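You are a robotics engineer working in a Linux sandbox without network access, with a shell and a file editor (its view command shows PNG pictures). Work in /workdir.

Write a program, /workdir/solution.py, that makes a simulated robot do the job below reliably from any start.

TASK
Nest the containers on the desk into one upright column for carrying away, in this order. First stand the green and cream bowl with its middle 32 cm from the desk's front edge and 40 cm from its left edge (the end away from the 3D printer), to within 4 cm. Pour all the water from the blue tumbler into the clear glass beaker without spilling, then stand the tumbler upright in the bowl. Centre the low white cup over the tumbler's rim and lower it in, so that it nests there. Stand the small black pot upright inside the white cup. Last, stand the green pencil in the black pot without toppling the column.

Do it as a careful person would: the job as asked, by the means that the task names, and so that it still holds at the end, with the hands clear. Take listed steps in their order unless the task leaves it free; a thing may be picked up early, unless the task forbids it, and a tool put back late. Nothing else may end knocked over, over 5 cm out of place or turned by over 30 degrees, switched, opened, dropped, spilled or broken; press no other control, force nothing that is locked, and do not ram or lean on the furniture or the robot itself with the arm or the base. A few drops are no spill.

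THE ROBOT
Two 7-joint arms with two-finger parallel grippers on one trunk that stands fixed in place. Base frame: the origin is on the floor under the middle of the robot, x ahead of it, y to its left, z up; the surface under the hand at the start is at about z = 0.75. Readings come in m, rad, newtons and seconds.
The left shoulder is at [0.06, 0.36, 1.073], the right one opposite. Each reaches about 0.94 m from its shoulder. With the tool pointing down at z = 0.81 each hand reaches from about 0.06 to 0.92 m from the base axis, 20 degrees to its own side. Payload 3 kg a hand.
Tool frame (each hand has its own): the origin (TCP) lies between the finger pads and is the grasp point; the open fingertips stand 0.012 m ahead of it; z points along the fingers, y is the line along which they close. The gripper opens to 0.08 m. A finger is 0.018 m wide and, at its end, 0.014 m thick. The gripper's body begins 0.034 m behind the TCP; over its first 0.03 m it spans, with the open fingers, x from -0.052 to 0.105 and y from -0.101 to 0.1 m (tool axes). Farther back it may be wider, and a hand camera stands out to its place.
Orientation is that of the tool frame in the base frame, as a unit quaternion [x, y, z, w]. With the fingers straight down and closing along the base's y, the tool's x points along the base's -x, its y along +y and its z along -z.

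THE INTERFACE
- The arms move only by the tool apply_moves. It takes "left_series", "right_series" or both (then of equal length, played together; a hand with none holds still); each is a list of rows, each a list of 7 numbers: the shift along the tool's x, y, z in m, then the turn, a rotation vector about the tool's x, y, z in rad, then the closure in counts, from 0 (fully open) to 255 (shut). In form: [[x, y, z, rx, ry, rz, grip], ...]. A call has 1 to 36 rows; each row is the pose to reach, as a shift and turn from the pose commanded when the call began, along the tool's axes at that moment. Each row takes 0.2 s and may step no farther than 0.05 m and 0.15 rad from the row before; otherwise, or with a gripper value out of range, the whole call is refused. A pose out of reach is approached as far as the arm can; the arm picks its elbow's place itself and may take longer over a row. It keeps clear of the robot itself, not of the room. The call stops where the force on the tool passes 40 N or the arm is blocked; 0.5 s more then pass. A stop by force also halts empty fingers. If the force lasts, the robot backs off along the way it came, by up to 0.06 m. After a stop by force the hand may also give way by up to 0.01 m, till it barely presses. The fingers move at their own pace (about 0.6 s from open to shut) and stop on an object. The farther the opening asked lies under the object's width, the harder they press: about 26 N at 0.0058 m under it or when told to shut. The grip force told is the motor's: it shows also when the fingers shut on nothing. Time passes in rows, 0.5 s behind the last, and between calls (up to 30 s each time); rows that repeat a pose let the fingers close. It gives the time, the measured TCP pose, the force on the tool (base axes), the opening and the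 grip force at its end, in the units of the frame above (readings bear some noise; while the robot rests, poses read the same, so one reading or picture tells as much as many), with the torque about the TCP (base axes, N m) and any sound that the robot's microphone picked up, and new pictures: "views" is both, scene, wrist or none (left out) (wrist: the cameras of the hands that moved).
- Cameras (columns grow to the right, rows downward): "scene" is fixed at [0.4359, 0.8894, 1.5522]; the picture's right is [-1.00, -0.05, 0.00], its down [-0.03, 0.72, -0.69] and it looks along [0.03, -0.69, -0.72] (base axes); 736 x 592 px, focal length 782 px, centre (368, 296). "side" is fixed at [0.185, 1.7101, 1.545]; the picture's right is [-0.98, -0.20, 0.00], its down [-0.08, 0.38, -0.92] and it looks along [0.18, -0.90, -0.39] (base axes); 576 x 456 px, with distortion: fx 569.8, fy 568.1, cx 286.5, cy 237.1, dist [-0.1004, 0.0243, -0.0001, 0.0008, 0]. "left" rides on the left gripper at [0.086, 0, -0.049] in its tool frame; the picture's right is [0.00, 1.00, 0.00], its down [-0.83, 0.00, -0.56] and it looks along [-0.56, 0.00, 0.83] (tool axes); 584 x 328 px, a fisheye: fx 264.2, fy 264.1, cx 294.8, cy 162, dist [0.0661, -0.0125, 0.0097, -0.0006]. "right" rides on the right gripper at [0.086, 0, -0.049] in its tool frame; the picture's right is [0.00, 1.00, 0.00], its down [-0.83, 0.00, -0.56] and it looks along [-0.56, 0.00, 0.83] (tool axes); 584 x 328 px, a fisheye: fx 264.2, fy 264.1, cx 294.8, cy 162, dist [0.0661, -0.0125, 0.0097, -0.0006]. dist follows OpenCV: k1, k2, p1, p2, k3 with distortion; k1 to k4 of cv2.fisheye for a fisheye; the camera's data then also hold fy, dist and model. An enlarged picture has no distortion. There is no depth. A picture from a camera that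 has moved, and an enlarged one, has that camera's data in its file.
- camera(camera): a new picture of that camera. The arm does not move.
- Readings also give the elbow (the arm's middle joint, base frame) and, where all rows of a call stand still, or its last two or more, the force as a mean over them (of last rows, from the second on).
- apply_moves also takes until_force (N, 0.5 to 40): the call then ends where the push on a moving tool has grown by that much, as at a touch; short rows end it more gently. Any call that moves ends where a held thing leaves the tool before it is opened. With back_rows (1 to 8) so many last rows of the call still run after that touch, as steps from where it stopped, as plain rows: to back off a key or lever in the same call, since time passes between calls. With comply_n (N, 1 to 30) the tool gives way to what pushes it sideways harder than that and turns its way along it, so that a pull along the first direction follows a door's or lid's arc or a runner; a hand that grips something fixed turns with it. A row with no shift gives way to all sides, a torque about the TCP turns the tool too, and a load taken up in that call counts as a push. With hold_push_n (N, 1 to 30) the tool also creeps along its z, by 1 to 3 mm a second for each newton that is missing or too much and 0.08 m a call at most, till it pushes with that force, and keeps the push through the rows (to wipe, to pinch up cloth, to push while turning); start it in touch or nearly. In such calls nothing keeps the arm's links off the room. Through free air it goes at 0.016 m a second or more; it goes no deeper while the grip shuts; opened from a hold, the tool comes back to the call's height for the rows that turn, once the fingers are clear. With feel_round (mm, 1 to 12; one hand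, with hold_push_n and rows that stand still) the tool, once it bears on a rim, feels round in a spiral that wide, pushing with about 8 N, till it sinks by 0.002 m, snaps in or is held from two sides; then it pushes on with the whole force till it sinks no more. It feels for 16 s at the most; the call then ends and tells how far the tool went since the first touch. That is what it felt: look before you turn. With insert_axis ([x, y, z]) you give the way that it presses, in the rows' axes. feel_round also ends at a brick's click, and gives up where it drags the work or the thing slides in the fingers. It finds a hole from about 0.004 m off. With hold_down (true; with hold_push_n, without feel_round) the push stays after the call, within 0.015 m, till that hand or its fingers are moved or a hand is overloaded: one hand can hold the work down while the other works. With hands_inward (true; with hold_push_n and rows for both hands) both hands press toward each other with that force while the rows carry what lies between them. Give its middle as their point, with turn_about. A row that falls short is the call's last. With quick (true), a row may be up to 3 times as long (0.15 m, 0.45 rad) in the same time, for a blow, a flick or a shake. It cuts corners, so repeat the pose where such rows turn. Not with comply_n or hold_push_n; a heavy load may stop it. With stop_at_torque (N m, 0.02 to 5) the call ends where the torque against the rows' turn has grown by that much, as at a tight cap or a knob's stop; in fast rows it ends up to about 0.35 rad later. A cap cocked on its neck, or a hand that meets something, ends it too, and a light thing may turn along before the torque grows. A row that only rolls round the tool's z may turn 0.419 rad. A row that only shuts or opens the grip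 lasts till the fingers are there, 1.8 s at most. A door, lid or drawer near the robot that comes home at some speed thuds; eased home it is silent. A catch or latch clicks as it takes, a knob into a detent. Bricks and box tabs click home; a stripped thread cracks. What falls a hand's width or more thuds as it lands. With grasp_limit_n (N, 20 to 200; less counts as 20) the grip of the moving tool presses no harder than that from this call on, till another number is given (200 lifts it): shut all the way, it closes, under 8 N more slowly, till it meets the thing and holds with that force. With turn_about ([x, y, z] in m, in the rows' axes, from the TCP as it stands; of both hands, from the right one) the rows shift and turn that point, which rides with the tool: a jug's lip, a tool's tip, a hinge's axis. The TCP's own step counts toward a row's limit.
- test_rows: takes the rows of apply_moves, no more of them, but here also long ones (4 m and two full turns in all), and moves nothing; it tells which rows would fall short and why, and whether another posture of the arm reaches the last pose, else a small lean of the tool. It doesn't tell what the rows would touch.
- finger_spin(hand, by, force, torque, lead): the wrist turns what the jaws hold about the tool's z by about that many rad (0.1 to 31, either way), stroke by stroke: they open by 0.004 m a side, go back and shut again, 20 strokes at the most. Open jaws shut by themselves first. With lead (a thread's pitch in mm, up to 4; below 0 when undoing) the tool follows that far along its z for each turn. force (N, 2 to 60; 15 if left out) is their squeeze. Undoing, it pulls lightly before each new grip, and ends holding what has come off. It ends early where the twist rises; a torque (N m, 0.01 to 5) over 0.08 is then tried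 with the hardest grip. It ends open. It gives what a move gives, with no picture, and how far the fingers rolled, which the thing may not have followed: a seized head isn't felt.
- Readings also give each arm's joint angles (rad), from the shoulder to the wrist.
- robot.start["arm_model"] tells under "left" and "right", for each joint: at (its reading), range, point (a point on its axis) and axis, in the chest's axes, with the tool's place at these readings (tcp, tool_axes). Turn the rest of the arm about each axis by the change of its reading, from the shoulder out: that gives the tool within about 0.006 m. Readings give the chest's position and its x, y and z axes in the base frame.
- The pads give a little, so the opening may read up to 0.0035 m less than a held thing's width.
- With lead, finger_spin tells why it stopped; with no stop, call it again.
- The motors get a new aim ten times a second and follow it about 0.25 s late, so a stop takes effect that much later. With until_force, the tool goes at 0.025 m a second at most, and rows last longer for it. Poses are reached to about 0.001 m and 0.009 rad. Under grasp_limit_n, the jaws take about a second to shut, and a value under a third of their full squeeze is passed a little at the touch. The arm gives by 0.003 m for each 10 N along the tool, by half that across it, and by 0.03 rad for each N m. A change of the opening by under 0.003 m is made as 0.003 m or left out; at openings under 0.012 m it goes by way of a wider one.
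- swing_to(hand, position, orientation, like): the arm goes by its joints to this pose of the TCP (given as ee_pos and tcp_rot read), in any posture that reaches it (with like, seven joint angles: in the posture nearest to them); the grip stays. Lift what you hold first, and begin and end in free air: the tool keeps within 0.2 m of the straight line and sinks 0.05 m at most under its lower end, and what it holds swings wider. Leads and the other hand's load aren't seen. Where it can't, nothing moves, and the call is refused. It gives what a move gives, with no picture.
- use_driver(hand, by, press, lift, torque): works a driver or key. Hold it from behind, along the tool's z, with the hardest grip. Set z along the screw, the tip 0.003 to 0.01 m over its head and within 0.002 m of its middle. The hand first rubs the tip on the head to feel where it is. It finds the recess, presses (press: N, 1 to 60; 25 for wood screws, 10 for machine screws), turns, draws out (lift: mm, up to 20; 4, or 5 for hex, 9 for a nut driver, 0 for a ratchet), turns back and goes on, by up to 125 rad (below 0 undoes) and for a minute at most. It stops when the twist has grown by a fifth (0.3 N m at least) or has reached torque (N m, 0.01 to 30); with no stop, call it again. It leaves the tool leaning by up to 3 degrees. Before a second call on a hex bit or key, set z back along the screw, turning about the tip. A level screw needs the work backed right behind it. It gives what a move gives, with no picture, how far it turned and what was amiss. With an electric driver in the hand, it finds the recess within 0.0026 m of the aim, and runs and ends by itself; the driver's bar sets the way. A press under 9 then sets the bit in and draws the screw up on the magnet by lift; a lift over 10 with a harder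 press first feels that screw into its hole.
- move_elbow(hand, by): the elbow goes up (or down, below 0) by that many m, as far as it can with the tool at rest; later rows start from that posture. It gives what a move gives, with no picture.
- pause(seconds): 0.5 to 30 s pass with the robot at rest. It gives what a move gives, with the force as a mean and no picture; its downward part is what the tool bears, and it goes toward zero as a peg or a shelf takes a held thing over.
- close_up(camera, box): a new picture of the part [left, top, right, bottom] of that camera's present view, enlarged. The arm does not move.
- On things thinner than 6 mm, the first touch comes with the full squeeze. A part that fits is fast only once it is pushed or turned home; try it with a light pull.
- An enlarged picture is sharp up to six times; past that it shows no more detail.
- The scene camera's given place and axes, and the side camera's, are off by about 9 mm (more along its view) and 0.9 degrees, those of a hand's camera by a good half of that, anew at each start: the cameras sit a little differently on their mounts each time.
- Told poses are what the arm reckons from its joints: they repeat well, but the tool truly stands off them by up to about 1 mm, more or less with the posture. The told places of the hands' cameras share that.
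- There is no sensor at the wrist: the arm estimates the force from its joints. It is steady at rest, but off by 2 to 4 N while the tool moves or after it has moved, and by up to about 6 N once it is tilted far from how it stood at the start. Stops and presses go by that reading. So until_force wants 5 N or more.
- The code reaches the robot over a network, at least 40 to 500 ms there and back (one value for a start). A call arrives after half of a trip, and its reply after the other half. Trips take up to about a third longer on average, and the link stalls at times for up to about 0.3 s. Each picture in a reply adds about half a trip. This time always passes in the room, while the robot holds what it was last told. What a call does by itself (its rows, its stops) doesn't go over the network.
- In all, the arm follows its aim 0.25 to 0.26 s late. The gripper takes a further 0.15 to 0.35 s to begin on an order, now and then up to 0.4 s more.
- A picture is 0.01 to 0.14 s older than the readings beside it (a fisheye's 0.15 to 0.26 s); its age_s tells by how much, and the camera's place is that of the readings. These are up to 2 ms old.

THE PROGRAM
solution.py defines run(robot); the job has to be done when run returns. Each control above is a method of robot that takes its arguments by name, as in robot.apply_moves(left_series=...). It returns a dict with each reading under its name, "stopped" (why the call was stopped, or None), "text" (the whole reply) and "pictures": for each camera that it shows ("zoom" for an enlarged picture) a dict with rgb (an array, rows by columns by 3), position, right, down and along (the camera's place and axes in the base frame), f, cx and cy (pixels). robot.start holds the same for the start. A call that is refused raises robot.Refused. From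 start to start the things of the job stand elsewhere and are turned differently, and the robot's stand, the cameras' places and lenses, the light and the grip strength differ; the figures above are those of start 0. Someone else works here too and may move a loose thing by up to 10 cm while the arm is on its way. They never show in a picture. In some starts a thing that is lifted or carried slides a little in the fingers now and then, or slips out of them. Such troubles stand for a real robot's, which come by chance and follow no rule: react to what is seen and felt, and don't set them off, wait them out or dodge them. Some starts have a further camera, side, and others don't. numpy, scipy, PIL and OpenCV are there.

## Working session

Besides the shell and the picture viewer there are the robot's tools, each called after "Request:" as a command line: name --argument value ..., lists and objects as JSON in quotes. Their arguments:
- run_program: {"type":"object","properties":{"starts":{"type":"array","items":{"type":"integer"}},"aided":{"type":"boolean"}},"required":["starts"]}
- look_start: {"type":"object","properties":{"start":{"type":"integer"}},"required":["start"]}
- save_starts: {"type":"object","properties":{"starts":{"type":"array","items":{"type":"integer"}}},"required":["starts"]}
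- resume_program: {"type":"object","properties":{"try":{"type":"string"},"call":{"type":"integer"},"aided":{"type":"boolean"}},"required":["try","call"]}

Start 0 reads:
clock: 0.0
left_ee_pos: [0.419, 0.3543, 1.1217]
left_tcp_rot: [0.0, 1.0, 0.0, 0.001]
left_force: [0.0, 0.0, 0.0]
left_torque: [0.0, 0.0, 0.0]
left_width: 0.08
left_grip_force: 0.1
left_joint angles: [0.056, -0.628, -0.033, 2.534, -0.021, 1.234, 0.035]
left_elbow: [-0.0589, 0.3689, 1.3772]
right_ee_pos: [0.575, -0.058, 1.1254]
right_tcp_rot: [0.0, 1.0, 0.0, 0.0]
right_force: [0.0, 0.0, 0.0]
right_torque: [0.0, 0.0, 0.0]
right_width: 0.08
right_grip_force: 0.1
right_joint angles: [0.445, 0.117, 0.089, 1.78, -0.01, 1.244, 0.538]
right_elbow: [0.164, -0.3021, 1.377]
chest position: [0.0, -0.0001, 1.0732]
chest axes: [[1.0, 0.0, 0.0], [0.0, 1.0, 0.0], [0.0, 0.0, 1.0]]
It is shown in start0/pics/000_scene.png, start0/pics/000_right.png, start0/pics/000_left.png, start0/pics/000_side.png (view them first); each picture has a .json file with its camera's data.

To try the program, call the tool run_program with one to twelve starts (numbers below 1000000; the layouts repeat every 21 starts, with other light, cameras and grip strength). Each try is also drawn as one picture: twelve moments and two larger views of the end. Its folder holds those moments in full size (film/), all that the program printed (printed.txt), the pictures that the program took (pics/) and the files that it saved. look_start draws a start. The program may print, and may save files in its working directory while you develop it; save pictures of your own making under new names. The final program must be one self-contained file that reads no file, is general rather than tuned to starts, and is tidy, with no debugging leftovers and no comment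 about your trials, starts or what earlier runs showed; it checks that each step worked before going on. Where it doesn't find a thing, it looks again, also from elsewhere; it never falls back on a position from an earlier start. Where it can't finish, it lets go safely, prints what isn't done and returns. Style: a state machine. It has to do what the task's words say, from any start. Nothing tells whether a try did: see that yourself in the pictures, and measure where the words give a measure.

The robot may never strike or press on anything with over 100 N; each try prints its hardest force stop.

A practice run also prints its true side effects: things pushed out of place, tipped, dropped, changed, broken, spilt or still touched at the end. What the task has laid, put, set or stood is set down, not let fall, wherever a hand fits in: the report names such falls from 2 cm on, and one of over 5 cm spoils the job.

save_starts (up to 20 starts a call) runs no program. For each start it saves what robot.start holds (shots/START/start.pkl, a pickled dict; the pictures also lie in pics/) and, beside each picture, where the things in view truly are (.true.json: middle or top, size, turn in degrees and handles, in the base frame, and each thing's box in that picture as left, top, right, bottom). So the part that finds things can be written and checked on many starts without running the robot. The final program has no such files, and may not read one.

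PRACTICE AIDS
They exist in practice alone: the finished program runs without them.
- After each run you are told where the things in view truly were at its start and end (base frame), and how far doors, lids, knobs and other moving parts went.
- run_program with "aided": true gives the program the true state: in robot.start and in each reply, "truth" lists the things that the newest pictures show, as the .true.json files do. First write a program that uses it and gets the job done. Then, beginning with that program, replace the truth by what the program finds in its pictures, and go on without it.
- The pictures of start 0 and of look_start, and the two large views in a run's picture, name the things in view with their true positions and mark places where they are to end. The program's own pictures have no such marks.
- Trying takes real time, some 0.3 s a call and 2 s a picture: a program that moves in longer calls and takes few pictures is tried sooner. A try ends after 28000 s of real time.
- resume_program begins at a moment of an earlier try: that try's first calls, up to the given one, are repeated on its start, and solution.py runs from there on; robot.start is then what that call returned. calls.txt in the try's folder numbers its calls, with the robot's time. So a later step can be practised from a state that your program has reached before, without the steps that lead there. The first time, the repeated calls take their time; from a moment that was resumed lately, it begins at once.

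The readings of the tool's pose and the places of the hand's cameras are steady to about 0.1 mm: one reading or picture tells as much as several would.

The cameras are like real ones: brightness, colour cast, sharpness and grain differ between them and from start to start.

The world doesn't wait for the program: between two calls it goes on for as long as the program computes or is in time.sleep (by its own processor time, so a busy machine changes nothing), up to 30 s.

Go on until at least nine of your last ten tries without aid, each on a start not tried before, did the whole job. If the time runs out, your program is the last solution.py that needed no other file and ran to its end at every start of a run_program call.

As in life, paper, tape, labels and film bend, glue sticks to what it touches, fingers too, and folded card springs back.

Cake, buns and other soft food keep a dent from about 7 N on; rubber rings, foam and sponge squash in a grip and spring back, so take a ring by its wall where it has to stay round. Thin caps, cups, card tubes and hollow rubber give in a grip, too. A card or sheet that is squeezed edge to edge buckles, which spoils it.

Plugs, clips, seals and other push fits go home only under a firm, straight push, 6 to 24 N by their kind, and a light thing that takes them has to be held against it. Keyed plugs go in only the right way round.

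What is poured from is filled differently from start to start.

```bash
cd /workdir; ls -laR . | head -50; cat start0/pics/*.json; nproc; free -g; python3 -V; pip list 2>/dev/null
```

```text
.:
total 16
drwxr-xr-x  4 agent agent 4096 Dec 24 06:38 .
drwxr-xr-x 22 root  root  4096 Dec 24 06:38 ..
drwxr-xr-x  2 agent agent 4096 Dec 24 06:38 pics
drwxr-xr-x  3 agent agent 4096 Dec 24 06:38 start0

./pics:
total 8
drwxr-xr-x 2 agent agent 4096 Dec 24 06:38 .
drwxr-xr-x 4 agent agent 4096 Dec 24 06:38 ..

./start0:
total 12
drwxr-xr-x 3 agent agent 4096 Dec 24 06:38 .
drwxr-xr-x 4 agent agent 4096 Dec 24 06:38 ..
drwxr-xr-x 2 agent agent 4096 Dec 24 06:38 pics

./start0/pics:
total 1660
drwxr-xr-x 2 agent agent   4096 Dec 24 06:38 .
drwxr-xr-x 3 agent agent   4096 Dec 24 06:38 ..
-rw-r--r-- 1 agent agent    273 Jan  1  1970 000_left.json
-rw-r--r-- 1 agent agent 284287 Jan  1  1970 000_left.png
-rw-r--r-- 1 agent agent    275 Jan  1  1970 000_right.json
-rw-r--r-- 1 agent agent 300251 Jan  1  1970 000_right.png
-rw-r--r-- 1 agent agent    198 Jan  1  1970 000_scene.json
-rw-r--r-- 1 agent agent 616037 Jan  1  1970 000_scene.png
-rw-r--r-- 1 agent agent    276 Jan  1  1970 000_side.json
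-rw-r--r-- 1 agent agent 464881 Jan  1  1970 000_side.png
{"position": [0.334, 0.3543, 1.1695], "right": [0.0013, 1.0, -0.0001], "down": [0.8259, -0.0011, 0.5639], "along": [0.5639, -0.0008, -0.8259], "f": 264.2, "cx": 294.8, "cy": 162.0, "fy": 264.1, "dist": [0.0661, -0.0125, 0.0097, -0.0006], "model": "fisheye", "age_s": 0.223}{"position": [0.4888, -0.0582, 1.1744], "right": [0.0007, 1.0, -0.0002], "down": [0.8261, -0.0005, 0.5636], "along": [0.5636, -0.0006, -0.8261], "f": 264.2, "cx": 294.8, "cy": 162.0, "fy": 264.1, "dist": [0.0661, -0.0125, 0.0097, -0.0006], "model": "fisheye", "age_s": 0.207}{"position": [0.4359, 0.8894, 1.5522], "right": [-0.9989, -0.0469, 0.0], "down": [-0.0338, 0.7195, -0.6937], "along": [0.0325, -0.693, -0.7202], "f": 781.8, "cx": 368.0, "cy": 296.0, "age_s": 0.112}{"position": [0.185, 1.7101, 1.545], "right": [-0.9803, -0.1976, 0.0], "down": [-0.0767, 0.3802, -0.9217], "along": [0.1822, -0.9035, -0.3879], "f": 569.8, "cx": 286.5, "cy": 237.1, "fy": 568.1, "dist": [-0.1004, 0.0243, -0.0001, 0.0008, 0], "model": "radial", "age_s": 0.057}2
               total        used        free      shared  buff/cache   available
Mem:               3           0           3           0           0           3
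Swap:              0           0           0
Python 3.13.15
```

View /workdir/start0/pics/000_scene.png

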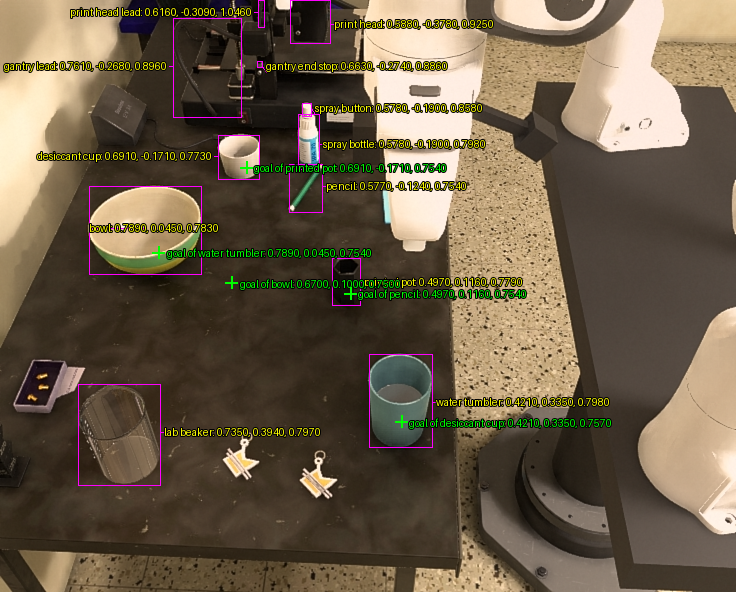

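View /workdir/start0/pics/000_right.png

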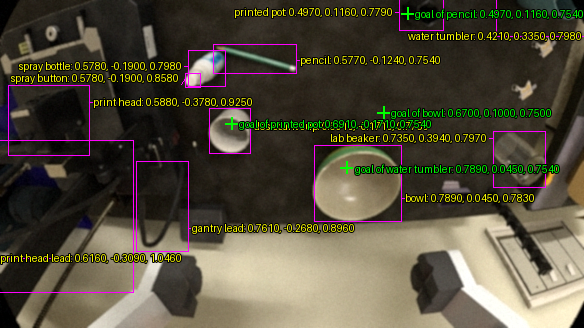

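View /workdir/start0/pics/000_left.png

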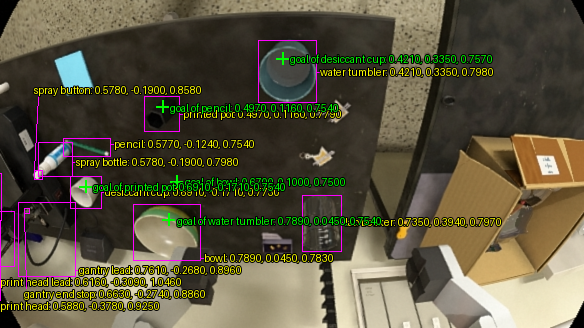

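View /workdir/start0/pics/000_side.png

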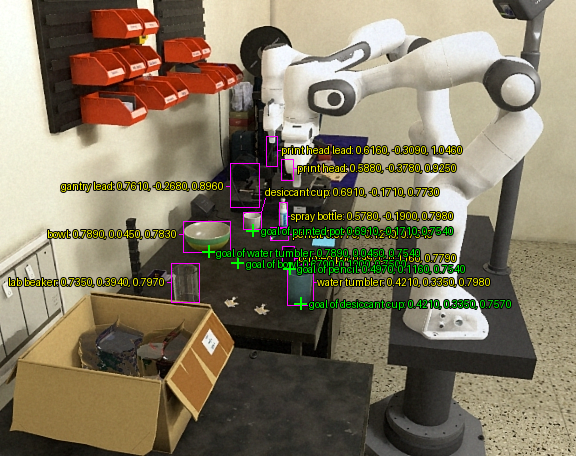

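Request:
save_starts --starts '[0,1,2,3,4,5,6,7,8,9,10,11,12,13,14,15,16,17,18,19]'

```text
shots/0: start.pkl, pics/000_scene.true.json, pics/000_right.true.json, pics/000_left.true.json, pics/000_side.true.json
shots/1: start.pkl, pics/000_scene.true.json, pics/000_right.true.json, pics/000_left.true.json, pics/000_side.true.json
shots/2: start.pkl, pics/000_scene.true.json, pics/000_right.true.json, pics/000_left.true.json, pics/000_side.true.json
shots/3: start.pkl, pics/000_scene.true.json, pics/000_right.true.json, pics/000_left.true.json, pics/000_side.true.json
shots/4: start.pkl, pics/000_scene.true.json, pics/000_right.true.json, pics/000_left.true.json, pics/000_side.true.json
shots/5: start.pkl, pics/000_scene.true.json, pics/000_right.true.json, pics/000_left.true.json, pics/000_side.true.json
shots/6: start.pkl, pics/000_scene.true.json, pics/000_right.true.json, pics/000_left.true.json, pics/000_side.true.json
shots/7: start.pkl, pics/000_scene.true.json, pics/000_right.true.json, pics/000_left.true.json, pics/000_side.true.json
shots/8: start.pkl, pics/000_scene.true.json, pics/000_right.true.json, pics/000_left.true.json, pics/000_side.true.json
shots/9: start.pkl, pics/000_scene.true.json, pics/000_right.true.json, pics/000_left.true.json, pics/000_side.true.json
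shots/10: start.pkl, pics/000_scene.true.json, pics/000_right.true.json, pics/000_left.true.json, pics/000_side.true.json
shots/11: start.pkl, pics/000_scene.true.json, pics/000_right.true.json, pics/000_left.true.json, pics/000_side.true.json
shots/12: start.pkl, pics/000_scene.true.json, pics/000_right.true.json, pics/000_left.true.json, pics/000_side.true.json
shots/13: start.pkl, pics/000_scene.true.json, pics/000_right.true.json, pics/000_left.true.json, pics/000_side.true.json
shots/14: start.pkl, pics/000_scene.true.json, pics/000_right.true.json, pics/000_left.true.json, pics/000_side.true.json
shots/15: start.pkl, pics/000_scene.true.json, pics/000_right.true.json, pics/000_left.true.json, pics/000_side.true.json
shots/16: start.pkl, pics/000_scene.true.json, pics/000_right.true.json, pics/000_left.true.json, pics/000_side.true.json
shots/17: start.pkl, pics/000_scene.true.json, pics/000_right.true.json, pics/000_left.true.json, pics/000_side.true.json
shots/18: start.pkl, pics/000_scene.true.json, pics/000_right.true.json, pics/000_left.true.json, pics/000_side.true.json
shots/19: start.pkl, pics/000_scene.true.json, pics/000_right.true.json, pics/000_left.true.json, pics/000_side.true.json
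```

```bash
cd /workdir; ls; ls shots shots/0 pics | head -80; python3 -c "
import cv2,scipy,numpy,PIL
print(cv2.__version__,scipy.__version__,numpy.__version__,PIL.__version__)"
```

```text
pics
shots
start0
pics:

shots:
0
1
10
11
12
13
14
15
16
17
18
19
2
3
4
5
6
7
8
9

shots/0:
pics
start.pkl
4.12.0 1.16.1 2.3.5 12.3.0
```

Request:
save_starts --starts '[20,21,22,23,24,25,26,27,28,29,30,31,32,33,34,35,36,37,38,39]'

```text
shots/20: start.pkl, pics/000_scene.true.json, pics/000_right.true.json, pics/000_left.true.json, pics/000_side.true.json
shots/21: start.pkl, pics/000_scene.true.json, pics/000_right.true.json, pics/000_left.true.json, pics/000_side.true.json
shots/22: start.pkl, pics/000_scene.true.json, pics/000_right.true.json, pics/000_left.true.json, pics/000_side.true.json
shots/23: start.pkl, pics/000_scene.true.json, pics/000_right.true.json, pics/000_left.true.json, pics/000_side.true.json
shots/24: start.pkl, pics/000_scene.true.json, pics/000_right.true.json, pics/000_left.true.json, pics/000_side.true.json
shots/25: start.pkl, pics/000_scene.true.json, pics/000_right.true.json, pics/000_left.true.json, pics/000_side.true.json
shots/26: start.pkl, pics/000_scene.true.json, pics/000_right.true.json, pics/000_left.true.json, pics/000_side.true.json
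shots/27: start.pkl, pics/000_scene.true.json, pics/000_right.true.json, pics/000_left.true.json, pics/000_side.true.json
shots/28: start.pkl, pics/000_scene.true.json, pics/000_right.true.json, pics/000_left.true.json, pics/000_side.true.json
shots/29: start.pkl, pics/000_scene.true.json, pics/000_right.true.json, pics/000_left.true.json, pics/000_side.true.json
shots/30: start.pkl, pics/000_scene.true.json, pics/000_right.true.json, pics/000_left.true.json, pics/000_side.true.json
shots/31: start.pkl, pics/000_scene.true.json, pics/000_right.true.json, pics/000_left.true.json, pics/000_side.true.json
shots/32: start.pkl, pics/000_scene.true.json, pics/000_right.true.json, pics/000_left.true.json, pics/000_side.true.json
shots/33: start.pkl, pics/000_scene.true.json, pics/000_right.true.json, pics/000_left.true.json, pics/000_side.true.json
shots/34: start.pkl, pics/000_scene.true.json, pics/000_right.true.json, pics/000_left.true.json, pics/000_side.true.json
shots/35: start.pkl, pics/000_scene.true.json, pics/000_right.true.json, pics/000_left.true.json, pics/000_side.true.json
shots/36: start.pkl, pics/000_scene.true.json, pics/000_right.true.json, pics/000_left.true.json, pics/000_side.true.json
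shots/37: start.pkl, pics/000_scene.true.json, pics/000_right.true.json, pics/000_left.true.json, pics/000_side.true.json
shots/38: start.pkl, pics/000_scene.true.json, pics/000_right.true.json, pics/000_left.true.json, pics/000_side.true.json
shots/39: start.pkl, pics/000_scene.true.json, pics/000_right.true.json, pics/000_left.true.json, pics/000_side.true.json
```

```bash
cd /workdir; ls shots/0/pics; cat shots/0/pics/000_scene.true.json; echo; python3 -c "
import pickle
d=pickle.load(open('shots/0/start.pkl','rb'))
for k,v in d.items():
    if k=='pictures':
        for c,p in v.items(): print(c,{a:(b if a!='rgb' else b.shape) for a,b in p.items()})
    else: print(k,repr(v))
"
```

```text
000_left.json
000_left.png
000_left.true.json
000_right.json
000_right.png
000_right.true.json
000_scene.json
000_scene.png
000_scene.true.json
000_side.json
000_side.png
000_side.true.json
{"time_s": 0.0, "things": [{"name": "bowl", "centre": [0.789, 0.045, 0.783], "size": [0.156, 0.152, 0.066], "yaw": 177.0, "tilt": 0, "foot_top_z": [0.75, 0.816], "box": [89, 186, 201, 274]}, {"name": "black desk top", "top": [0.65, 0.12, 0.75], "size": [0.72, 0.56], "yaw": -90.0}, {"name": "water tumbler", "centre": [0.421, 0.335, 0.798], "size": [0.072, 0.07, 0.095], "yaw": 41.0, "tilt": 0, "foot_top_z": [0.75, 0.845], "box": [369, 354, 432, 447]}, {"name": "lab beaker", "centre": [0.735, 0.394, 0.797], "size": [0.075, 0.071, 0.095], "yaw": 110.0, "tilt": 0, "foot_top_z": [0.75, 0.845], "box": [78, 384, 160, 485]}, {"name": "bowl", "top": [0.789, 0.045, 0.754], "size": [0.059, 0.059], "yaw": 177.0}, {"name": "desiccant cup", "centre": [0.691, -0.171, 0.773], "size": [0.066, 0.064, 0.045], "yaw": 67.0, "tilt": 0, "foot_top_z": [0.75, 0.795], "box": [218, 135, 259, 179]}, {"name": "printed pot",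 "centre": [0.497, 0.116, 0.779], "size": [0.038, 0.038, 0.058], "yaw": -82.0, "tilt": 0, "foot_top_z": [0.75, 0.808], "box": [332, 258, 360, 305]}, {"name": "silica cup", "top": [0.691, -0.171, 0.754], "size": [0.038, 0.038], "yaw": 67.0}, {"name": "pencil", "centre": [0.577, -0.124, 0.754], "size": [0.127, 0.007, 0.008], "yaw": -108.0, "tilt": 30, "foot_top_z": [0.748, 0.759], "box": [289, 164, 322, 212]}, {"name": "tool stand", "top": [0.497, 0.116, 0.754], "size": [0.024, 0.024], "yaw": -82.0}, {"name": "print head lead", "centre": [0.616, -0.309, 1.046], "corners": [[0.655, -0.263, 0.957], [0.633, -0.265, 1.037], [0.601, -0.355, 1.054], [0.604, -0.362, 0.971]], "top_z": 1.118, "box": [258, 0, 264, 27]}, {"name": "spray button", "centre": [0.578, -0.19, 0.858], "handles": [[0.578, -0.19, 0.864]], "moves": "slides", "axis": [0.0, 0.0, -1.0], "now": -0.0, "shut_open": [0.0, 0.004], "box": [302, 103, 311, 116]}, {"name": "gantry end stop", "centre": [0.663, -0.274, 0.886], "moves": "slides", "axis": [0.0, 0.0, -1.0], "now": -0.0, "shut_open": [0.0, 0.002], "box": [257, 61, 262, 67]}, {"name": "spray bottle", "centre": [0.578, -0.19, 0.798], "size": [0.031, 0.031, 0.096], "yaw": -142.0, "tilt": 0, "foot_top_z": [0.75, 0.846], "box": [298, 114, 319, 169]}, {"name": "gantry lead", "centre": [0.761, -0.268, 0.896], "corners": [[0.796, -0.271, 0.907], [0.685, -0.262, 0.935], [0.685, -0.262, 0.935], [0.796, -0.271, 0.916]], "top_z": 0.958, "box": [173, 18, 241, 117]}, {"name": "print head", "centre": [0.588, -0.378, 0.925], "moves": "slides", "axis": [0.0, -1.0, 0.0], "now": 0.0, "shut_open": [0.0, 0.17], "box": [290, 0, 330, 43]}]}
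stopped None
text 'clock: 0.0\nleft_ee_pos: [0.419, 0.3543, 1.1217]\nleft_tcp_rot: [0.0, 1.0, 0.0, 0.001]\nleft_force: [0.0, 0.0, 0.0]\nleft_torque: [0.0, 0.0, 0.0]\nleft_width: 0.08\nleft_grip_force: 0.1\nleft_joint angles: [0.056, -0.628, -0.033, 2.534, -0.021, 1.234, 0.035]\nleft_elbow: [-0.0589, 0.3689, 1.3772]\nright_ee_pos: [0.575, -0.058, 1.1254]\nright_tcp_rot: [0.0, 1.0, 0.0, 0.0]\nright_force: [0.0, 0.0, 0.0]\nright_torque: [0.0, 0.0, 0.0]\nright_width: 0.08\nright_grip_force: 0.1\nright_joint angles: [0.445, 0.117, 0.089, 1.78, -0.01, 1.244, 0.538]\nright_elbow: [0.164, -0.3021, 1.377]\nchest position: [0.0, -0.0001, 1.0732]\nchest axes: [[1.0, 0.0, 0.0], [0.0, 1.0, 0.0], [0.0, 0.0, 1.0]]'
clock 0.0
left_ee_pos [0.419, 0.3543, 1.1217]
left_tcp_rot [0.0, 1.0, 0.0, 0.001]
left_force [0.0, 0.0, 0.0]
left_torque [0.0, 0.0, 0.0]
left_width 0.08
left_grip_force 0.1
left_joint angles [0.056, -0.628, -0.033, 2.534, -0.021, 1.234, 0.035]
left_elbow [-0.0589, 0.3689, 1.3772]
right_ee_pos [0.575, -0.058, 1.1254]
right_tcp_rot [0.0, 1.0, 0.0, 0.0]
right_force [0.0, 0.0, 0.0]
right_torque [0.0, 0.0, 0.0]
right_width 0.08
right_grip_force 0.1
right_joint angles [0.445, 0.117, 0.089, 1.78, -0.01, 1.244, 0.538]
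right_elbow [0.164, -0.3021, 1.377]
chest position [0.0, -0.0001, 1.0732]
chest axes [[1.0, 0.0, 0.0], [0.0, 1.0, 0.0], [0.0, 0.0, 1.0]]
scene {'position': array([0.4359, 0.8894, 1.5522]), 'right': array([-0.9989, -0.0469,  0.    ]), 'down': array([-0.0338,  0.7195, -0.6937]), 'along': array([ 0.0325, -0.693 , -0.7202]), 'f': 781.8, 'cx': 368.0, 'cy': 296.0, 'age_s': 0.112, 'rgb': (592, 736, 3)}
right {'position': array([ 0.4888, -0.0582,  1.1744]), 'right': array([ 7.e-04,  1.e+00, -2.e-04]), 'down': array([ 8.261e-01, -5.000e-04,  5.636e-01]), 'along': array([ 5.636e-01, -6.000e-04, -8.261e-01]), 'f': 264.2, 'cx': 294.8, 'cy': 162.0, 'fy': 264.1, 'dist': array([ 0.0661, -0.0125,  0.0097, -0.0006]), 'model': 'fisheye', 'age_s': 0.207, 'rgb': (328, 584, 3)}
left {'position': array([0.334 , 0.3543, 1.1695]), 'right': array([ 1.3e-03,  1.0e+00, -1.0e-04]), 'down': array([ 0.8259, -0.0011,  0.5639]), 'along': array([ 5.639e-01, -8.000e-04, -8.259e-01]), 'f': 264.2, 'cx': 294.8, 'cy': 162.0, 'fy': 264.1, 'dist': array([ 0.0661, -0.0125,  0.0097, -0.0006]), 'model': 'fisheye', 'age_s': 0.223, 'rgb': (328, 584, 3)}
side {'position': array([0.185 , 1.7101, 1.545 ]), 'right': array([-0.9803, -0.1976,  0.    ]), 'down': array([-0.0767,  0.3802, -0.9217]), 'along': array([ 0.1822, -0.9035, -0.3879]), 'f': 569.8, 'cx': 286.5, 'cy': 237.1, 'fy': 568.1, 'dist': array([-1.004e-01,  2.430e-02, -1.000e-04,  8.000e-04,  0.000e+00]), 'model': 'radial', 'age_s': 0.057, 'rgb': (456, 576, 3)}
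arm_model {'left': {'at': [0.05515, -0.62832, -0.03316, 2.53439, -0.02129, 1.23377, 0.03491], 'range': [[-2.86234, 2.86234], [-1.72788, 1.72788], [-2.86234, 2.86234], [0.10472, 3.03687], [-2.86234, 2.86234], [-0.57596, 3.12414], [-3.64774, 2.07694]], 'point': [[0.06, 0.36, 0.0], [0.06, 0.36, 0.0], [-0.1255, 0.3702, 0.2556], [-0.0587, 0.3693, 0.3041], [0.3309, 0.3573, 0.2556], [0.3309, 0.3573, 0.2556], [0.419, 0.3542, 0.1487]], 'axis': [[0.0, 0.0, -1.0], [0.0552, 0.9985, 0.0], [0.5869, -0.0324, -0.809], [0.0284, 0.9994, -0.0195], [-0.9437, 0.0332, 0.3293], [0.0354, 0.9994, 0.0007], [-0.0014, -0.0006, 1.0]], 'slides': [False, False, False, False, False, False, False], 'tcp': [0.4191, 0.3543, 0.0487], 'tool_axes': [[-1.0, 0.0005, -0.0014], [0.0005, 1.0, 0.0006], [0.0014, 0.0006, -1.0]]}, 'right': {'at': [0.44523, 0.11711, 0.08988, 1.78058, -0.01117, 1.2439, 0.53809], 'range': [[-2.86234, 2.86234], [-1.72788, 1.72788], [-2.86234, 2.86234], [0.10472, 3.03687], [-2.86234, 2.86234], [-0.57596, 3.12414], [-3.64774, 2.07694]], 'point': [[0.06, -0.36, 0.0], [0.06, -0.36, 0.0], [0.0933, -0.3441, 0.3138], [0.1638, -0.3023, 0.3042], [0.4993, -0.1031, 0.2592], [0.4993, -0.1031, 0.2592], [0.5749, -0.058, 0.1523]], 'axis': [[0.0, 0.0, 1.0], [-0.4307, 0.9025, 0.0], [0.1054, 0.0503, 0.9932], [-0.5094, 0.8605, 0.0105], [0.8134, 0.4854, -0.3207], [-0.5124, 0.8587, 0.0], [0.0004, 0.0002, -1.0]], 'slides': [False, False, False, False, False, False, False], 'tcp': [0.575, -0.058, 0.0523], 'tool_axes': [[-1.0, 0.0001, -0.0004], [0.0001, 1.0, 0.0002], [0.0004, 0.0002, -1.0]]}}
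```

```bash
cd /workdir; cat > tab.py <<'E'
import json,pickle,glob,numpy as np
names=['bowl','water tumbler','lab beaker','desiccant cup','printed pot','pencil','spray bottle']
for s in range(40):
    T={}
    for c in ['scene','left','right','side']:
        try: j=json.load(open(f'shots/{s}/pics/000_{c}.true.json'))
        except: continue
        for t in j['things']:
            k=t['name']+('_top' if 'top' in t else '')
            T.setdefault(k,t)
    d=pickle.load(open(f'shots/{s}/start.pkl','rb'))
    print(s,'desk',T.get('black desk top_top',{}).get('top'),T.get('black desk top_top',{}).get('yaw'),list(d['pictures']), 'L',d['left_ee_pos'],'R',d['right_ee_pos'], d['pictures']['scene']['position'])
    print('    ',' | '.join(f"{n.split()[-1]} {T[n]['centre'][:2]} {T[n].get('yaw')}" if n in T else n+' -' for n in names))
    if s in(0,1,2,3): print('    ',[ (n,T[n]['size']) for n in names if n in T], set(T))
E
python3 tab.py
```

```text
0 desk [0.65, 0.12, 0.75] -90.0 ['scene', 'right', 'left', 'side'] L [0.419, 0.3543, 1.1217] R [0.575, -0.058, 1.1254] [0.4359 0.8894 1.5522]
     bowl [0.789, 0.045] 177.0 | tumbler [0.421, 0.335] 41.0 | beaker [0.735, 0.394] 110.0 | cup [0.691, -0.171] 67.0 | pot [0.497, 0.116] -82.0 | pencil [0.577, -0.124] -108.0 | bottle [0.578, -0.19] -142.0
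     [('bowl', [0.156, 0.152, 0.066]), ('water tumbler', [0.072, 0.07, 0.095]), ('lab beaker', [0.075, 0.071, 0.095]), ('desiccant cup', [0.066, 0.064, 0.045]), ('printed pot', [0.038, 0.038, 0.058]), ('pencil', [0.127, 0.007, 0.008]), ('spray bottle', [0.031, 0.031, 0.096])] {'bowl', 'spray button', 'water tumbler', 'gantry lead', 'desiccant cup', 'spray bottle', 'print head', 'lab beaker', 'pencil', 'print head lead', 'printed pot', 'tool stand_top', 'black desk top_top', 'gantry end stop', 'silica cup_top', 'bowl_top'}
1 desk [0.65, 0.02, 0.75] -90.0 ['scene', 'right', 'left', 'side'] L [0.4775, 0.2666, 1.1885] R [0.6608, -0.1785, 1.1577] [0.459  0.7878 1.6005]
     bowl [0.701, -0.179] -1.0 | tumbler [0.437, 0.123] 118.0 | beaker [0.419, 0.248] 30.0 | cup [0.634, 0.007] -75.0 | pot [0.582, 0.132] 163.0 | pencil [0.577, -0.224] -108.0 | spray bottle -
     [('bowl', [0.156, 0.152, 0.066]), ('water tumbler', [0.072, 0.07, 0.095]), ('lab beaker', [0.075, 0.071, 0.095]), ('desiccant cup', [0.066, 0.064, 0.045]), ('printed pot', [0.038, 0.038, 0.058]), ('pencil', [0.127, 0.007, 0.008])] {'bowl', 'spray button', 'water tumbler', 'gantry lead', 'desiccant cup', 'print head lead', 'parts bin', 'printed pot', 'tool stand_top', 'black desk top_top', 'lab beaker', 'pencil', 'gantry end stop', 'silica cup_top', 'bowl_top'}
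2 desk [0.6, 0.07, 0.75] -90.0 ['scene', 'right', 'left', 'side'] L [0.4966, 0.2408, 1.1376] R [0.6642, -0.1784, 1.173] [0.6756 0.694  1.7003]
     bowl [0.727, -0.036] -82.0 | tumbler [0.446, 0.091] 107.0 | beaker [0.785, 0.144] -119.0 | cup [0.548, -0.034] -66.0 | pot [0.474, 0.173] -90.0 | pencil [0.527, -0.174] -108.0 | spray bottle -
     [('bowl', [0.156, 0.152, 0.066]), ('water tumbler', [0.072, 0.07, 0.095]), ('lab beaker', [0.075, 0.071, 0.095]), ('desiccant cup', [0.066, 0.064, 0.045]), ('printed pot', [0.038, 0.038, 0.058]), ('pencil', [0.127, 0.007, 0.008])] {'bowl', 'water tumbler', 'gantry lead', 'desiccant cup', 'print head lead', 'parts bin', 'printed pot', 'tool stand_top', 'black desk top_top', 'lab beaker', 'pencil', 'silica cup_top', 'pin bag', 'bowl_top'}
3 desk [0.6, 0.12, 0.75] -90.0 ['scene', 'right', 'left', 'side'] L [0.5304, 0.3814, 1.1986] R [0.6341, -0.1996, 1.2138] [0.8519 0.6591 1.7635]
     bowl [0.752, 0.015] 14.0 | tumbler [0.349, 0.006] -7.0 | beaker [0.448, 0.095] 78.0 | cup [0.592, 0.094] -179.0 | pot [0.415, 0.27] -150.0 | pencil [0.527, -0.124] -108.0 | spray bottle -
     [('bowl', [0.156, 0.152, 0.066]), ('water tumbler', [0.072, 0.07, 0.095]), ('lab beaker', [0.075, 0.071, 0.095]), ('desiccant cup', [0.066, 0.064, 0.045]), ('printed pot', [0.038, 0.038, 0.058]), ('pencil', [0.127, 0.007, 0.008])] {'bowl', 'water tumbler', 'head end stop', 'gantry lead', 'desiccant cup', 'parts bin', 'lab beaker', 'pencil', 'print head lead', 'printed pot', 'tool stand_top', 'filament', 'black desk top_top', 'gantry end stop', 'silica cup_top', 'bowl_top'}
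4 desk [0.65, 0.02, 0.75] -90.0 ['scene', 'right', 'left', 'side'] L [0.5863, 0.1892, 1.1915] R [0.5126, -0.1776, 1.2055] [ 0.2761 -0.5576  1.7721]
     bowl [0.727, -0.209] -102.0 | tumbler [0.395, 0.185] 90.0 | beaker [0.863, 0.068] 88.0 | cup [0.401, 0.051] 126.0 | pot [0.443, -0.11] 129.0 | pencil [0.577, -0.224] -108.0 | spray bottle -
5 desk [0.6, 0.07, 0.75] -90.0 ['scene', 'right', 'left', 'side'] L [0.551, 0.2673, 1.174] R [0.5743, -0.1109, 1.1773] [0.887  0.5584 1.7264]
     bowl [0.662, -0.063] 81.0 | tumbler [0.577, 0.214] 13.0 | beaker [0.784, 0.106] -78.0 | cup [0.508, 0.003] -22.0 | pot [0.494, 0.136] 177.0 | pencil [0.527, -0.174] -108.0 | spray bottle -
6 desk [0.7, 0.07, 0.75] -90.0 ['scene', 'right', 'left', 'side'] L [0.5654, 0.2663, 1.2203] R [0.6009, -0.2682, 1.1969] [0.0326 0.9411 1.8788]
     bowl [0.825, -0.088] -90.0 | tumbler [0.452, 0.11] 101.0 | beaker [0.488, 0.27] -19.0 | cup [0.497, -0.24] -8.0 | pot [0.584, 0.023] 94.0 | pencil [0.627, -0.174] -108.0 | spray bottle -
7 desk [0.65, 0.02, 0.75] -90.0 ['scene', 'right', 'left', 'side'] L [0.5177, 0.1545, 1.1521] R [0.5369, -0.1882, 1.1942] [0.2802 0.7015 1.6594]
     bowl [0.753, -0.072] -65.0 | tumbler [0.423, 0.146] -158.0 | beaker [0.688, 0.318] -150.0 | cup [0.492, -0.027] -115.0 | pot [0.478, -0.291] 152.0 | pencil [0.577, -0.224] -108.0 | spray bottle -
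8 desk [0.7, 0.12, 0.75] -90.0 ['scene', 'right', 'left', 'side'] L [0.4043, 0.3262, 1.2089] R [0.5307, -0.0759, 1.2213] [0.7162 0.8688 1.6571]
     bowl [0.827, -0.093] 25.0 | tumbler [0.513, 0.314] 15.0 | beaker [0.77, 0.449] 128.0 | cup [0.636, 0.207] -82.0 | pot [0.508, 0.205] 97.0 | pencil [0.627, -0.124] -108.0 | spray bottle -
9 desk [0.7, 0.12, 0.75] -90.0 ['scene', 'right', 'left', 'side'] L [0.4426, 0.2995, 1.1331] R [0.6474, -0.109, 1.151] [0.9738 0.5647 1.7662]
     bowl [0.798, 0.058] -149.0 | tumbler [0.506, 0.285] 118.0 | beaker [0.751, 0.39] 119.0 | cup [0.533, 0.006] 110.0 | pot [0.438, 0.192] 80.0 | pencil [0.627, -0.124] -108.0 | spray bottle -
10 desk [0.6, 0.07, 0.75] -90.0 ['scene', 'right', 'left', 'side'] L [0.5811, 0.3283, 1.1863] R [0.5131, -0.2186, 1.1511] [0.2059 0.6651 1.7371]
     bowl [0.754, -0.069] -120.0 | tumbler [0.411, 0.025] -89.0 | beaker [0.664, 0.364] -78.0 | cup [0.545, -0.04] -149.0 | pot [0.346, 0.133] -160.0 | pencil [0.527, -0.174] -108.0 | spray bottle -
11 desk [0.65, 0.12, 0.75] -90.0 ['scene', 'right', 'left', 'side'] L [0.5922, 0.3131, 1.2116] R [0.5042, -0.183, 1.2224] [0.8987 0.6997 1.7203]
     bowl [0.762, -0.053] -90.0 | tumbler [0.529, 0.166] 73.0 | beaker [0.513, 0.292] 17.0 | cup [0.425, 0.073] -70.0 | pot [0.505, -0.129] 19.0 | pencil [0.577, -0.124] -108.0 | spray bottle -
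12 desk [0.65, 0.12, 0.75] -90.0 ['scene', 'right', 'left', 'side'] L [0.446, 0.2895, 1.2243] R [0.5471, -0.1981, 1.2124] [0.3792 0.8921 1.6132]
     bowl [0.767, -0.096] 172.0 | tumbler [0.427, 0.171] 91.0 | beaker [0.61, 0.292] -82.0 | cup [0.582, 0.05] 174.0 | pot [0.504, -0.056] 159.0 | pencil [0.577, -0.124] -108.0 | spray bottle -
13 desk [0.6, 0.07, 0.75] -90.0 ['scene', 'right', 'left', 'side'] L [0.4669, 0.2319, 1.1984] R [0.5173, -0.1974, 1.1779] [0.0283 0.7053 1.5731]
     bowl [0.72, -0.149] -153.0 | tumbler [0.394, 0.137] 66.0 | beaker [0.65, 0.272] -133.0 | cup [0.375, -0.244] 45.0 | pot [0.46, -0.177] -13.0 | pencil [0.527, -0.174] -108.0 | spray bottle -
14 desk [0.7, 0.02, 0.75] -90.0 ['scene', 'right', 'left', 'side'] L [0.5753, 0.1127, 1.1859] R [0.4818, -0.301, 1.1539] [0.2794 0.7066 1.6606]
     bowl [0.813, -0.104] -173.0 | tumbler [0.425, -0.05] 86.0 | beaker [0.76, 0.334] 152.0 | cup [0.727, -0.29] -105.0 | pot [0.493, -0.292] -5.0 | pencil [0.627, -0.224] -108.0 | spray bottle -
15 desk [0.6, 0.12, 0.75] -90.0 ['scene', 'right', 'left', 'side'] L [0.4943, 0.3902, 1.1461] R [0.6586, -0.1804, 1.1781] [0.8739 0.6354 1.7338]
     bowl [0.699, 0.053] -108.0 | tumbler [0.393, 0.178] -81.0 | beaker [0.654, 0.39] 10.0 | cup [0.511, 0.15] -54.0 | pot [0.434, -0.118] 180.0 | pencil [0.527, -0.124] -108.0 | spray bottle -
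16 desk [0.65, 0.02, 0.75] -90.0 ['scene', 'right', 'left', 'side'] L [0.622, 0.2619, 1.1255] R [0.5742, -0.2094, 1.1739] [0.3971 0.7387 1.6402]
     bowl [0.744, -0.032] 114.0 | tumbler [0.548, 0.174] -22.0 | beaker [0.435, 0.197] 26.0 | cup [0.543, -0.004] 76.0 | pot [0.425, -0.003] -3.0 | pencil [0.577, -0.224] -108.0 | spray bottle -
17 desk [0.65, 0.07, 0.75] -90.0 ['scene', 'right', 'left', 'side'] L [0.5477, 0.3602, 1.1881] R [0.5163, -0.1011, 1.1171] [0.0046 0.6707 1.5353]
     bowl [0.775, -0.13] 161.0 | tumbler [0.444, 0.231] 165.0 | beaker [0.742, 0.271] 98.0 | cup [0.549, 0.019] -140.0 | pot [0.456, 0.046] -71.0 | pencil [0.577, -0.174] -108.0 | bottle [0.578, -0.24] -142.0
18 desk [0.7, 0.07, 0.75] -90.0 ['scene', 'right', 'left', 'side'] L [0.4563, 0.2731, 1.125] R [0.6329, -0.2154, 1.2244] [0.8164 0.6362 1.7797]
     bowl [0.773, -0.176] -170.0 | tumbler [0.586, 0.251] 151.0 | beaker [0.758, 0.22] 3.0 | cup [0.623, 0.024] -16.0 | pot [0.534, -0.043] -153.0 | pencil [0.627, -0.174] -108.0 | spray bottle -
19 desk [0.7, 0.02, 0.75] -90.0 ['scene', 'right', 'left', 'side'] L [0.6032, 0.226, 1.1576] R [0.5047, -0.1875, 1.2013] [0.9126 0.53   1.7943]
     bowl [0.845, -0.041] 37.0 | tumbler [0.489, 0.163] -21.0 | beaker [0.749, 0.347] 142.0 | cup [0.808, -0.219] 100.0 | pot [0.533, -0.215] -175.0 | pencil [0.627, -0.224] -108.0 | spray bottle -
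20 desk [0.7, 0.12, 0.75] -90.0 ['scene', 'right', 'left', 'side'] L [0.4625, 0.4431, 1.1326] R [0.6508, -0.0732, 1.1593] [0.5897 0.7037 1.7475]
     bowl [0.803, 0.059] -40.0 | tumbler [0.505, 0.321] -121.0 | beaker [0.736, 0.384] 76.0 | cup [0.457, 0.049] -65.0 | pot [0.527, 0.164] -143.0 | pencil [0.627, -0.124] -108.0 | spray bottle -
21 desk [0.65, 0.12, 0.75] -90.0 ['scene', 'right', 'left', 'side'] L [0.5087, 0.4183, 1.2204] R [0.5993, -0.0748, 1.1788] [0.8699 0.6537 1.7813]
     bowl [0.789, 0.045] 177.0 | tumbler [0.421, 0.335] 41.0 | beaker [0.735, 0.394] 110.0 | cup [0.691, -0.171] 67.0 | pot [0.497, 0.116] -82.0 | pencil [0.577, -0.124] -108.0 | spray bottle -
22 desk [0.65, 0.02, 0.75] -90.0 ['scene', 'right', 'left', 'side'] L [0.476, 0.2597, 1.1829] R [0.6293, -0.1785, 1.2053] [0.7314 0.7405 1.6523]
     bowl [0.701, -0.179] -1.0 | tumbler [0.437, 0.123] 118.0 | beaker [0.419, 0.248] 30.0 | cup [0.634, 0.007] -75.0 | pot [0.582, 0.132] 163.0 | pencil [0.577, -0.224] -108.0 | spray bottle -
23 desk [0.6, 0.07, 0.75] -90.0 ['scene', 'right', 'left', 'side'] L [0.589, 0.3681, 1.1226] R [0.4866, -0.1843, 1.1941] [0.7137 0.9149 1.4382]
     bowl [0.727, -0.036] -82.0 | tumbler [0.446, 0.091] 107.0 | beaker [0.785, 0.144] -119.0 | cup [0.548, -0.034] -66.0 | pot [0.474, 0.173] -90.0 | pencil [0.527, -0.174] -108.0 | spray bottle -
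24 desk [0.6, 0.12, 0.75] -90.0 ['scene', 'right', 'left', 'side'] L [0.4609, 0.2631, 1.1251] R [0.6062, -0.1067, 1.1729] [ 0.221  -0.6195  1.5672]
     bowl [0.752, 0.015] 14.0 | tumbler [0.349, 0.006] -7.0 | beaker [0.448, 0.095] 78.0 | cup [0.592, 0.094] -179.0 | pot [0.415, 0.27] -150.0 | pencil [0.527, -0.124] -108.0 | spray bottle -
25 desk [0.65, 0.02, 0.75] -90.0 ['scene', 'right', 'left', 'side'] L [0.4925, 0.1999, 1.2252] R [0.4911, -0.2492, 1.2019] [0.1494 0.7594 1.5736]
     bowl [0.727, -0.209] -102.0 | tumbler [0.395, 0.185] 90.0 | beaker [0.863, 0.068] 88.0 | cup [0.401, 0.051] 126.0 | pot [0.443, -0.11] 129.0 | pencil [0.577, -0.224] -108.0 | spray bottle -
26 desk [0.6, 0.07, 0.75] -90.0 ['scene', 'right', 'left', 'side'] L [0.4577, 0.3256, 1.1844] R [0.6514, -0.2136, 1.1459] [0.7601 0.7906 1.5769]
     bowl [0.662, -0.063] 81.0 | tumbler [0.577, 0.214] 13.0 | beaker [0.784, 0.106] -78.0 | cup [0.508, 0.003] -22.0 | pot [0.494, 0.136] 177.0 | pencil [0.527, -0.174] -108.0 | spray bottle -
27 desk [0.7, 0.07, 0.75] -90.0 ['scene', 'right', 'left', 'side'] L [0.5494, 0.1969, 1.1586] R [0.6114, -0.222, 1.1265] [0.986  0.543  1.7485]
     bowl [0.825, -0.088] -90.0 | tumbler [0.452, 0.11] 101.0 | beaker [0.488, 0.269] -19.0 | cup [0.497, -0.24] -8.0 | pot [0.584, 0.023] 94.0 | pencil [0.627, -0.174] -108.0 | spray bottle -
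28 desk [0.65, 0.02, 0.75] -90.0 ['scene', 'right', 'left', 'side'] L [0.4792, 0.2284, 1.1445] R [0.4752, -0.2316, 1.1602] [0.8749 0.6203 1.6845]
     bowl [0.753, -0.072] -65.0 | tumbler [0.423, 0.146] -158.0 | beaker [0.688, 0.318] -150.0 | cup [0.492, -0.027] -115.0 | pot [0.478, -0.291] 152.0 | pencil [0.577, -0.224] -108.0 | bottle [0.578, -0.29] -142.0
29 desk [0.7, 0.12, 0.75] -90.0 ['scene', 'right', 'left', 'side'] L [0.4904, 0.4462, 1.2075] R [0.513, -0.0246, 1.1628] [0.7054 0.7281 1.7761]
     bowl [0.827, -0.093] 25.0 | tumbler [0.513, 0.314] 15.0 | beaker [0.77, 0.448] 128.0 | cup [0.636, 0.207] -82.0 | pot [0.508, 0.205] 97.0 | pencil [0.627, -0.124] -108.0 | bottle [0.628, -0.19] -142.0
30 desk [0.7, 0.12, 0.75] -90.0 ['scene', 'right', 'left', 'side'] L [0.4057, 0.3404, 1.1958] R [0.5828, -0.1226, 1.2195] [0.8321 0.753  1.745 ]
     bowl [0.798, 0.058] -149.0 | tumbler [0.506, 0.285] 118.0 | beaker [0.751, 0.39] 119.0 | cup [0.533, 0.006] 110.0 | pot [0.438, 0.192] 80.0 | pencil [0.627, -0.124] -108.0 | spray bottle -
31 desk [0.6, 0.07, 0.75] -90.0 ['scene', 'right', 'left', 'side'] L [0.5653, 0.2908, 1.1559] R [0.6743, -0.1786, 1.1464] [0.2648 0.7616 1.6495]
     bowl [0.754, -0.069] -120.0 | tumbler [0.411, 0.025] -89.0 | beaker [0.664, 0.364] -78.0 | cup [0.545, -0.04] -149.0 | pot [0.346, 0.133] -160.0 | pencil [0.527, -0.174] -108.0 | spray bottle -
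32 desk [0.65, 0.12, 0.75] -90.0 ['scene', 'right', 'left', 'side'] L [0.5512, 0.3627, 1.2036] R [0.5362, -0.1869, 1.185] [0.9197 0.6326 1.7453]
     bowl [0.762, -0.053] -90.0 | tumbler [0.529, 0.166] 73.0 | beaker [0.513, 0.292] 17.0 | cup [0.425, 0.073] -70.0 | pot [0.505, -0.129] 19.0 | pencil [0.577, -0.124] -108.0 | spray bottle -
33 desk [0.65, 0.12, 0.75] -90.0 ['scene', 'right', 'left', 'side'] L [0.5605, 0.2462, 1.2208] R [0.524, -0.1892, 1.1748] [0.2032 0.6128 1.7929]
     bowl [0.767, -0.096] 172.0 | tumbler [0.427, 0.171] 91.0 | beaker [0.61, 0.292] -82.0 | cup [0.582, 0.05] 174.0 | pot [0.504, -0.056] 159.0 | pencil [0.577, -0.124] -108.0 | spray bottle -
34 desk [0.6, 0.07, 0.75] -90.0 ['scene', 'right', 'left', 'side'] L [0.5629, 0.1653, 1.2017] R [0.5098, -0.2996, 1.1814] [0.3238 0.64   1.767 ]
     bowl [0.72, -0.149] -153.0 | tumbler [0.394, 0.137] 66.0 | beaker [0.65, 0.272] -133.0 | cup [0.375, -0.244] 45.0 | pot [0.46, -0.177] -13.0 | pencil [0.527, -0.174] -108.0 | spray bottle -
35 desk [0.7, 0.02, 0.75] -90.0 ['scene', 'right', 'left', 'side'] L [0.553, 0.1826, 1.1782] R [0.5402, -0.3175, 1.1411] [0.5056 0.7935 1.6229]
     bowl [0.813, -0.104] -173.0 | tumbler [0.425, -0.05] 86.0 | beaker [0.76, 0.334] 152.0 | cup [0.727, -0.29] -105.0 | pot [0.493, -0.292] -5.0 | pencil [0.627, -0.224] -108.0 | spray bottle -
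36 desk [0.6, 0.12, 0.75] -90.0 ['scene', 'right', 'left', 'side'] L [0.5559, 0.3756, 1.1526] R [0.6241, -0.182, 1.1516] [0.1567 0.6915 1.6758]
     bowl [0.699, 0.053] -108.0 | tumbler [0.393, 0.178] -81.0 | beaker [0.654, 0.39] 10.0 | cup [0.511, 0.15] -54.0 | pot [0.434, -0.118] 180.0 | pencil [0.527, -0.124] -108.0 | spray bottle -
37 desk [0.65, 0.02, 0.75] -90.0 ['scene', 'right', 'left', 'side'] L [0.4579, 0.2617, 1.1783] R [0.6632, -0.1535, 1.1266] [0.4099 0.7919 1.5851]
     bowl [0.744, -0.032] 114.0 | tumbler [0.548, 0.174] -22.0 | beaker [0.435, 0.197] 26.0 | cup [0.543, -0.004] 76.0 | pot [0.425, -0.003] -3.0 | pencil [0.577, -0.224] -108.0 | spray bottle -
38 desk [0.65, 0.07, 0.75] -90.0 ['scene', 'right', 'left', 'side'] L [0.4535, 0.2797, 1.2164] R [0.5762, -0.2121, 1.2197] [0.6737 0.7513 1.7119]
     bowl [0.775, -0.13] 161.0 | tumbler [0.444, 0.231] 165.0 | beaker [0.742, 0.271] 98.0 | cup [0.549, 0.019] -140.0 | pot [0.456, 0.046] -71.0 | pencil [0.577, -0.174] -108.0 | spray bottle -
39 desk [0.7, 0.07, 0.75] -90.0 ['scene', 'right', 'left', 'side'] L [0.5115, 0.2887, 1.1676] R [0.5798, -0.2068, 1.1268] [0.0064 0.6312 1.4617]
     bowl [0.773, -0.176] -170.0 | tumbler [0.586, 0.251] 151.0 | beaker [0.758, 0.22] 3.0 | cup [0.623, 0.024] -16.0 | pot [0.534, -0.043] -153.0 | pencil [0.627, -0.174] -108.0 | spray bottle -
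```

```bash
cd /workdir; mkdir -p v; cat > mont.py <<'E'
import sys,cv2,numpy as np
def mont(ims,cols,out,scale=1.0):
    ims=[cv2.resize(i,None,fx=scale,fy=scale,interpolation=cv2.INTER_AREA if scale<1 else cv2.INTER_CUBIC) for i in ims]
    h=max(i.shape[0] for i in ims);w=max(i.shape[1] for i in ims)
    rows=(len(ims)+cols-1)//cols
    M=np.zeros((rows*h,cols*w,3),np.uint8)
    for k,i in enumerate(ims):
        r,c=divmod(k,cols);M[r*h:r*h+i.shape[0],c*w:c*w+i.shape[1]]=i
    cv2.imwrite(out,M)
if __name__=='__main__':
    out=sys.argv[1];cols=int(sys.argv[2]);sc=float(sys.argv[3])
    ims=[]
    for f in sys.argv[4:]:
        i=cv2.imread(f); cv2.putText(i,f[-28:],(3,14),0,0.45,(0,255,255),1); ims.append(i)
    mont(ims,cols,out,sc)
E
python3 mont.py v/a.png 3 0.85 shots/{1,2,3,4,6,7}/pics/000_scene.png
python3 mont.py v/b.png 3 1 shots/{1,2,3,4,6,7}/pics/000_left.png shots/{1,2,3,4,6,7}/pics/000_right.png
```

```text
(no output)
```

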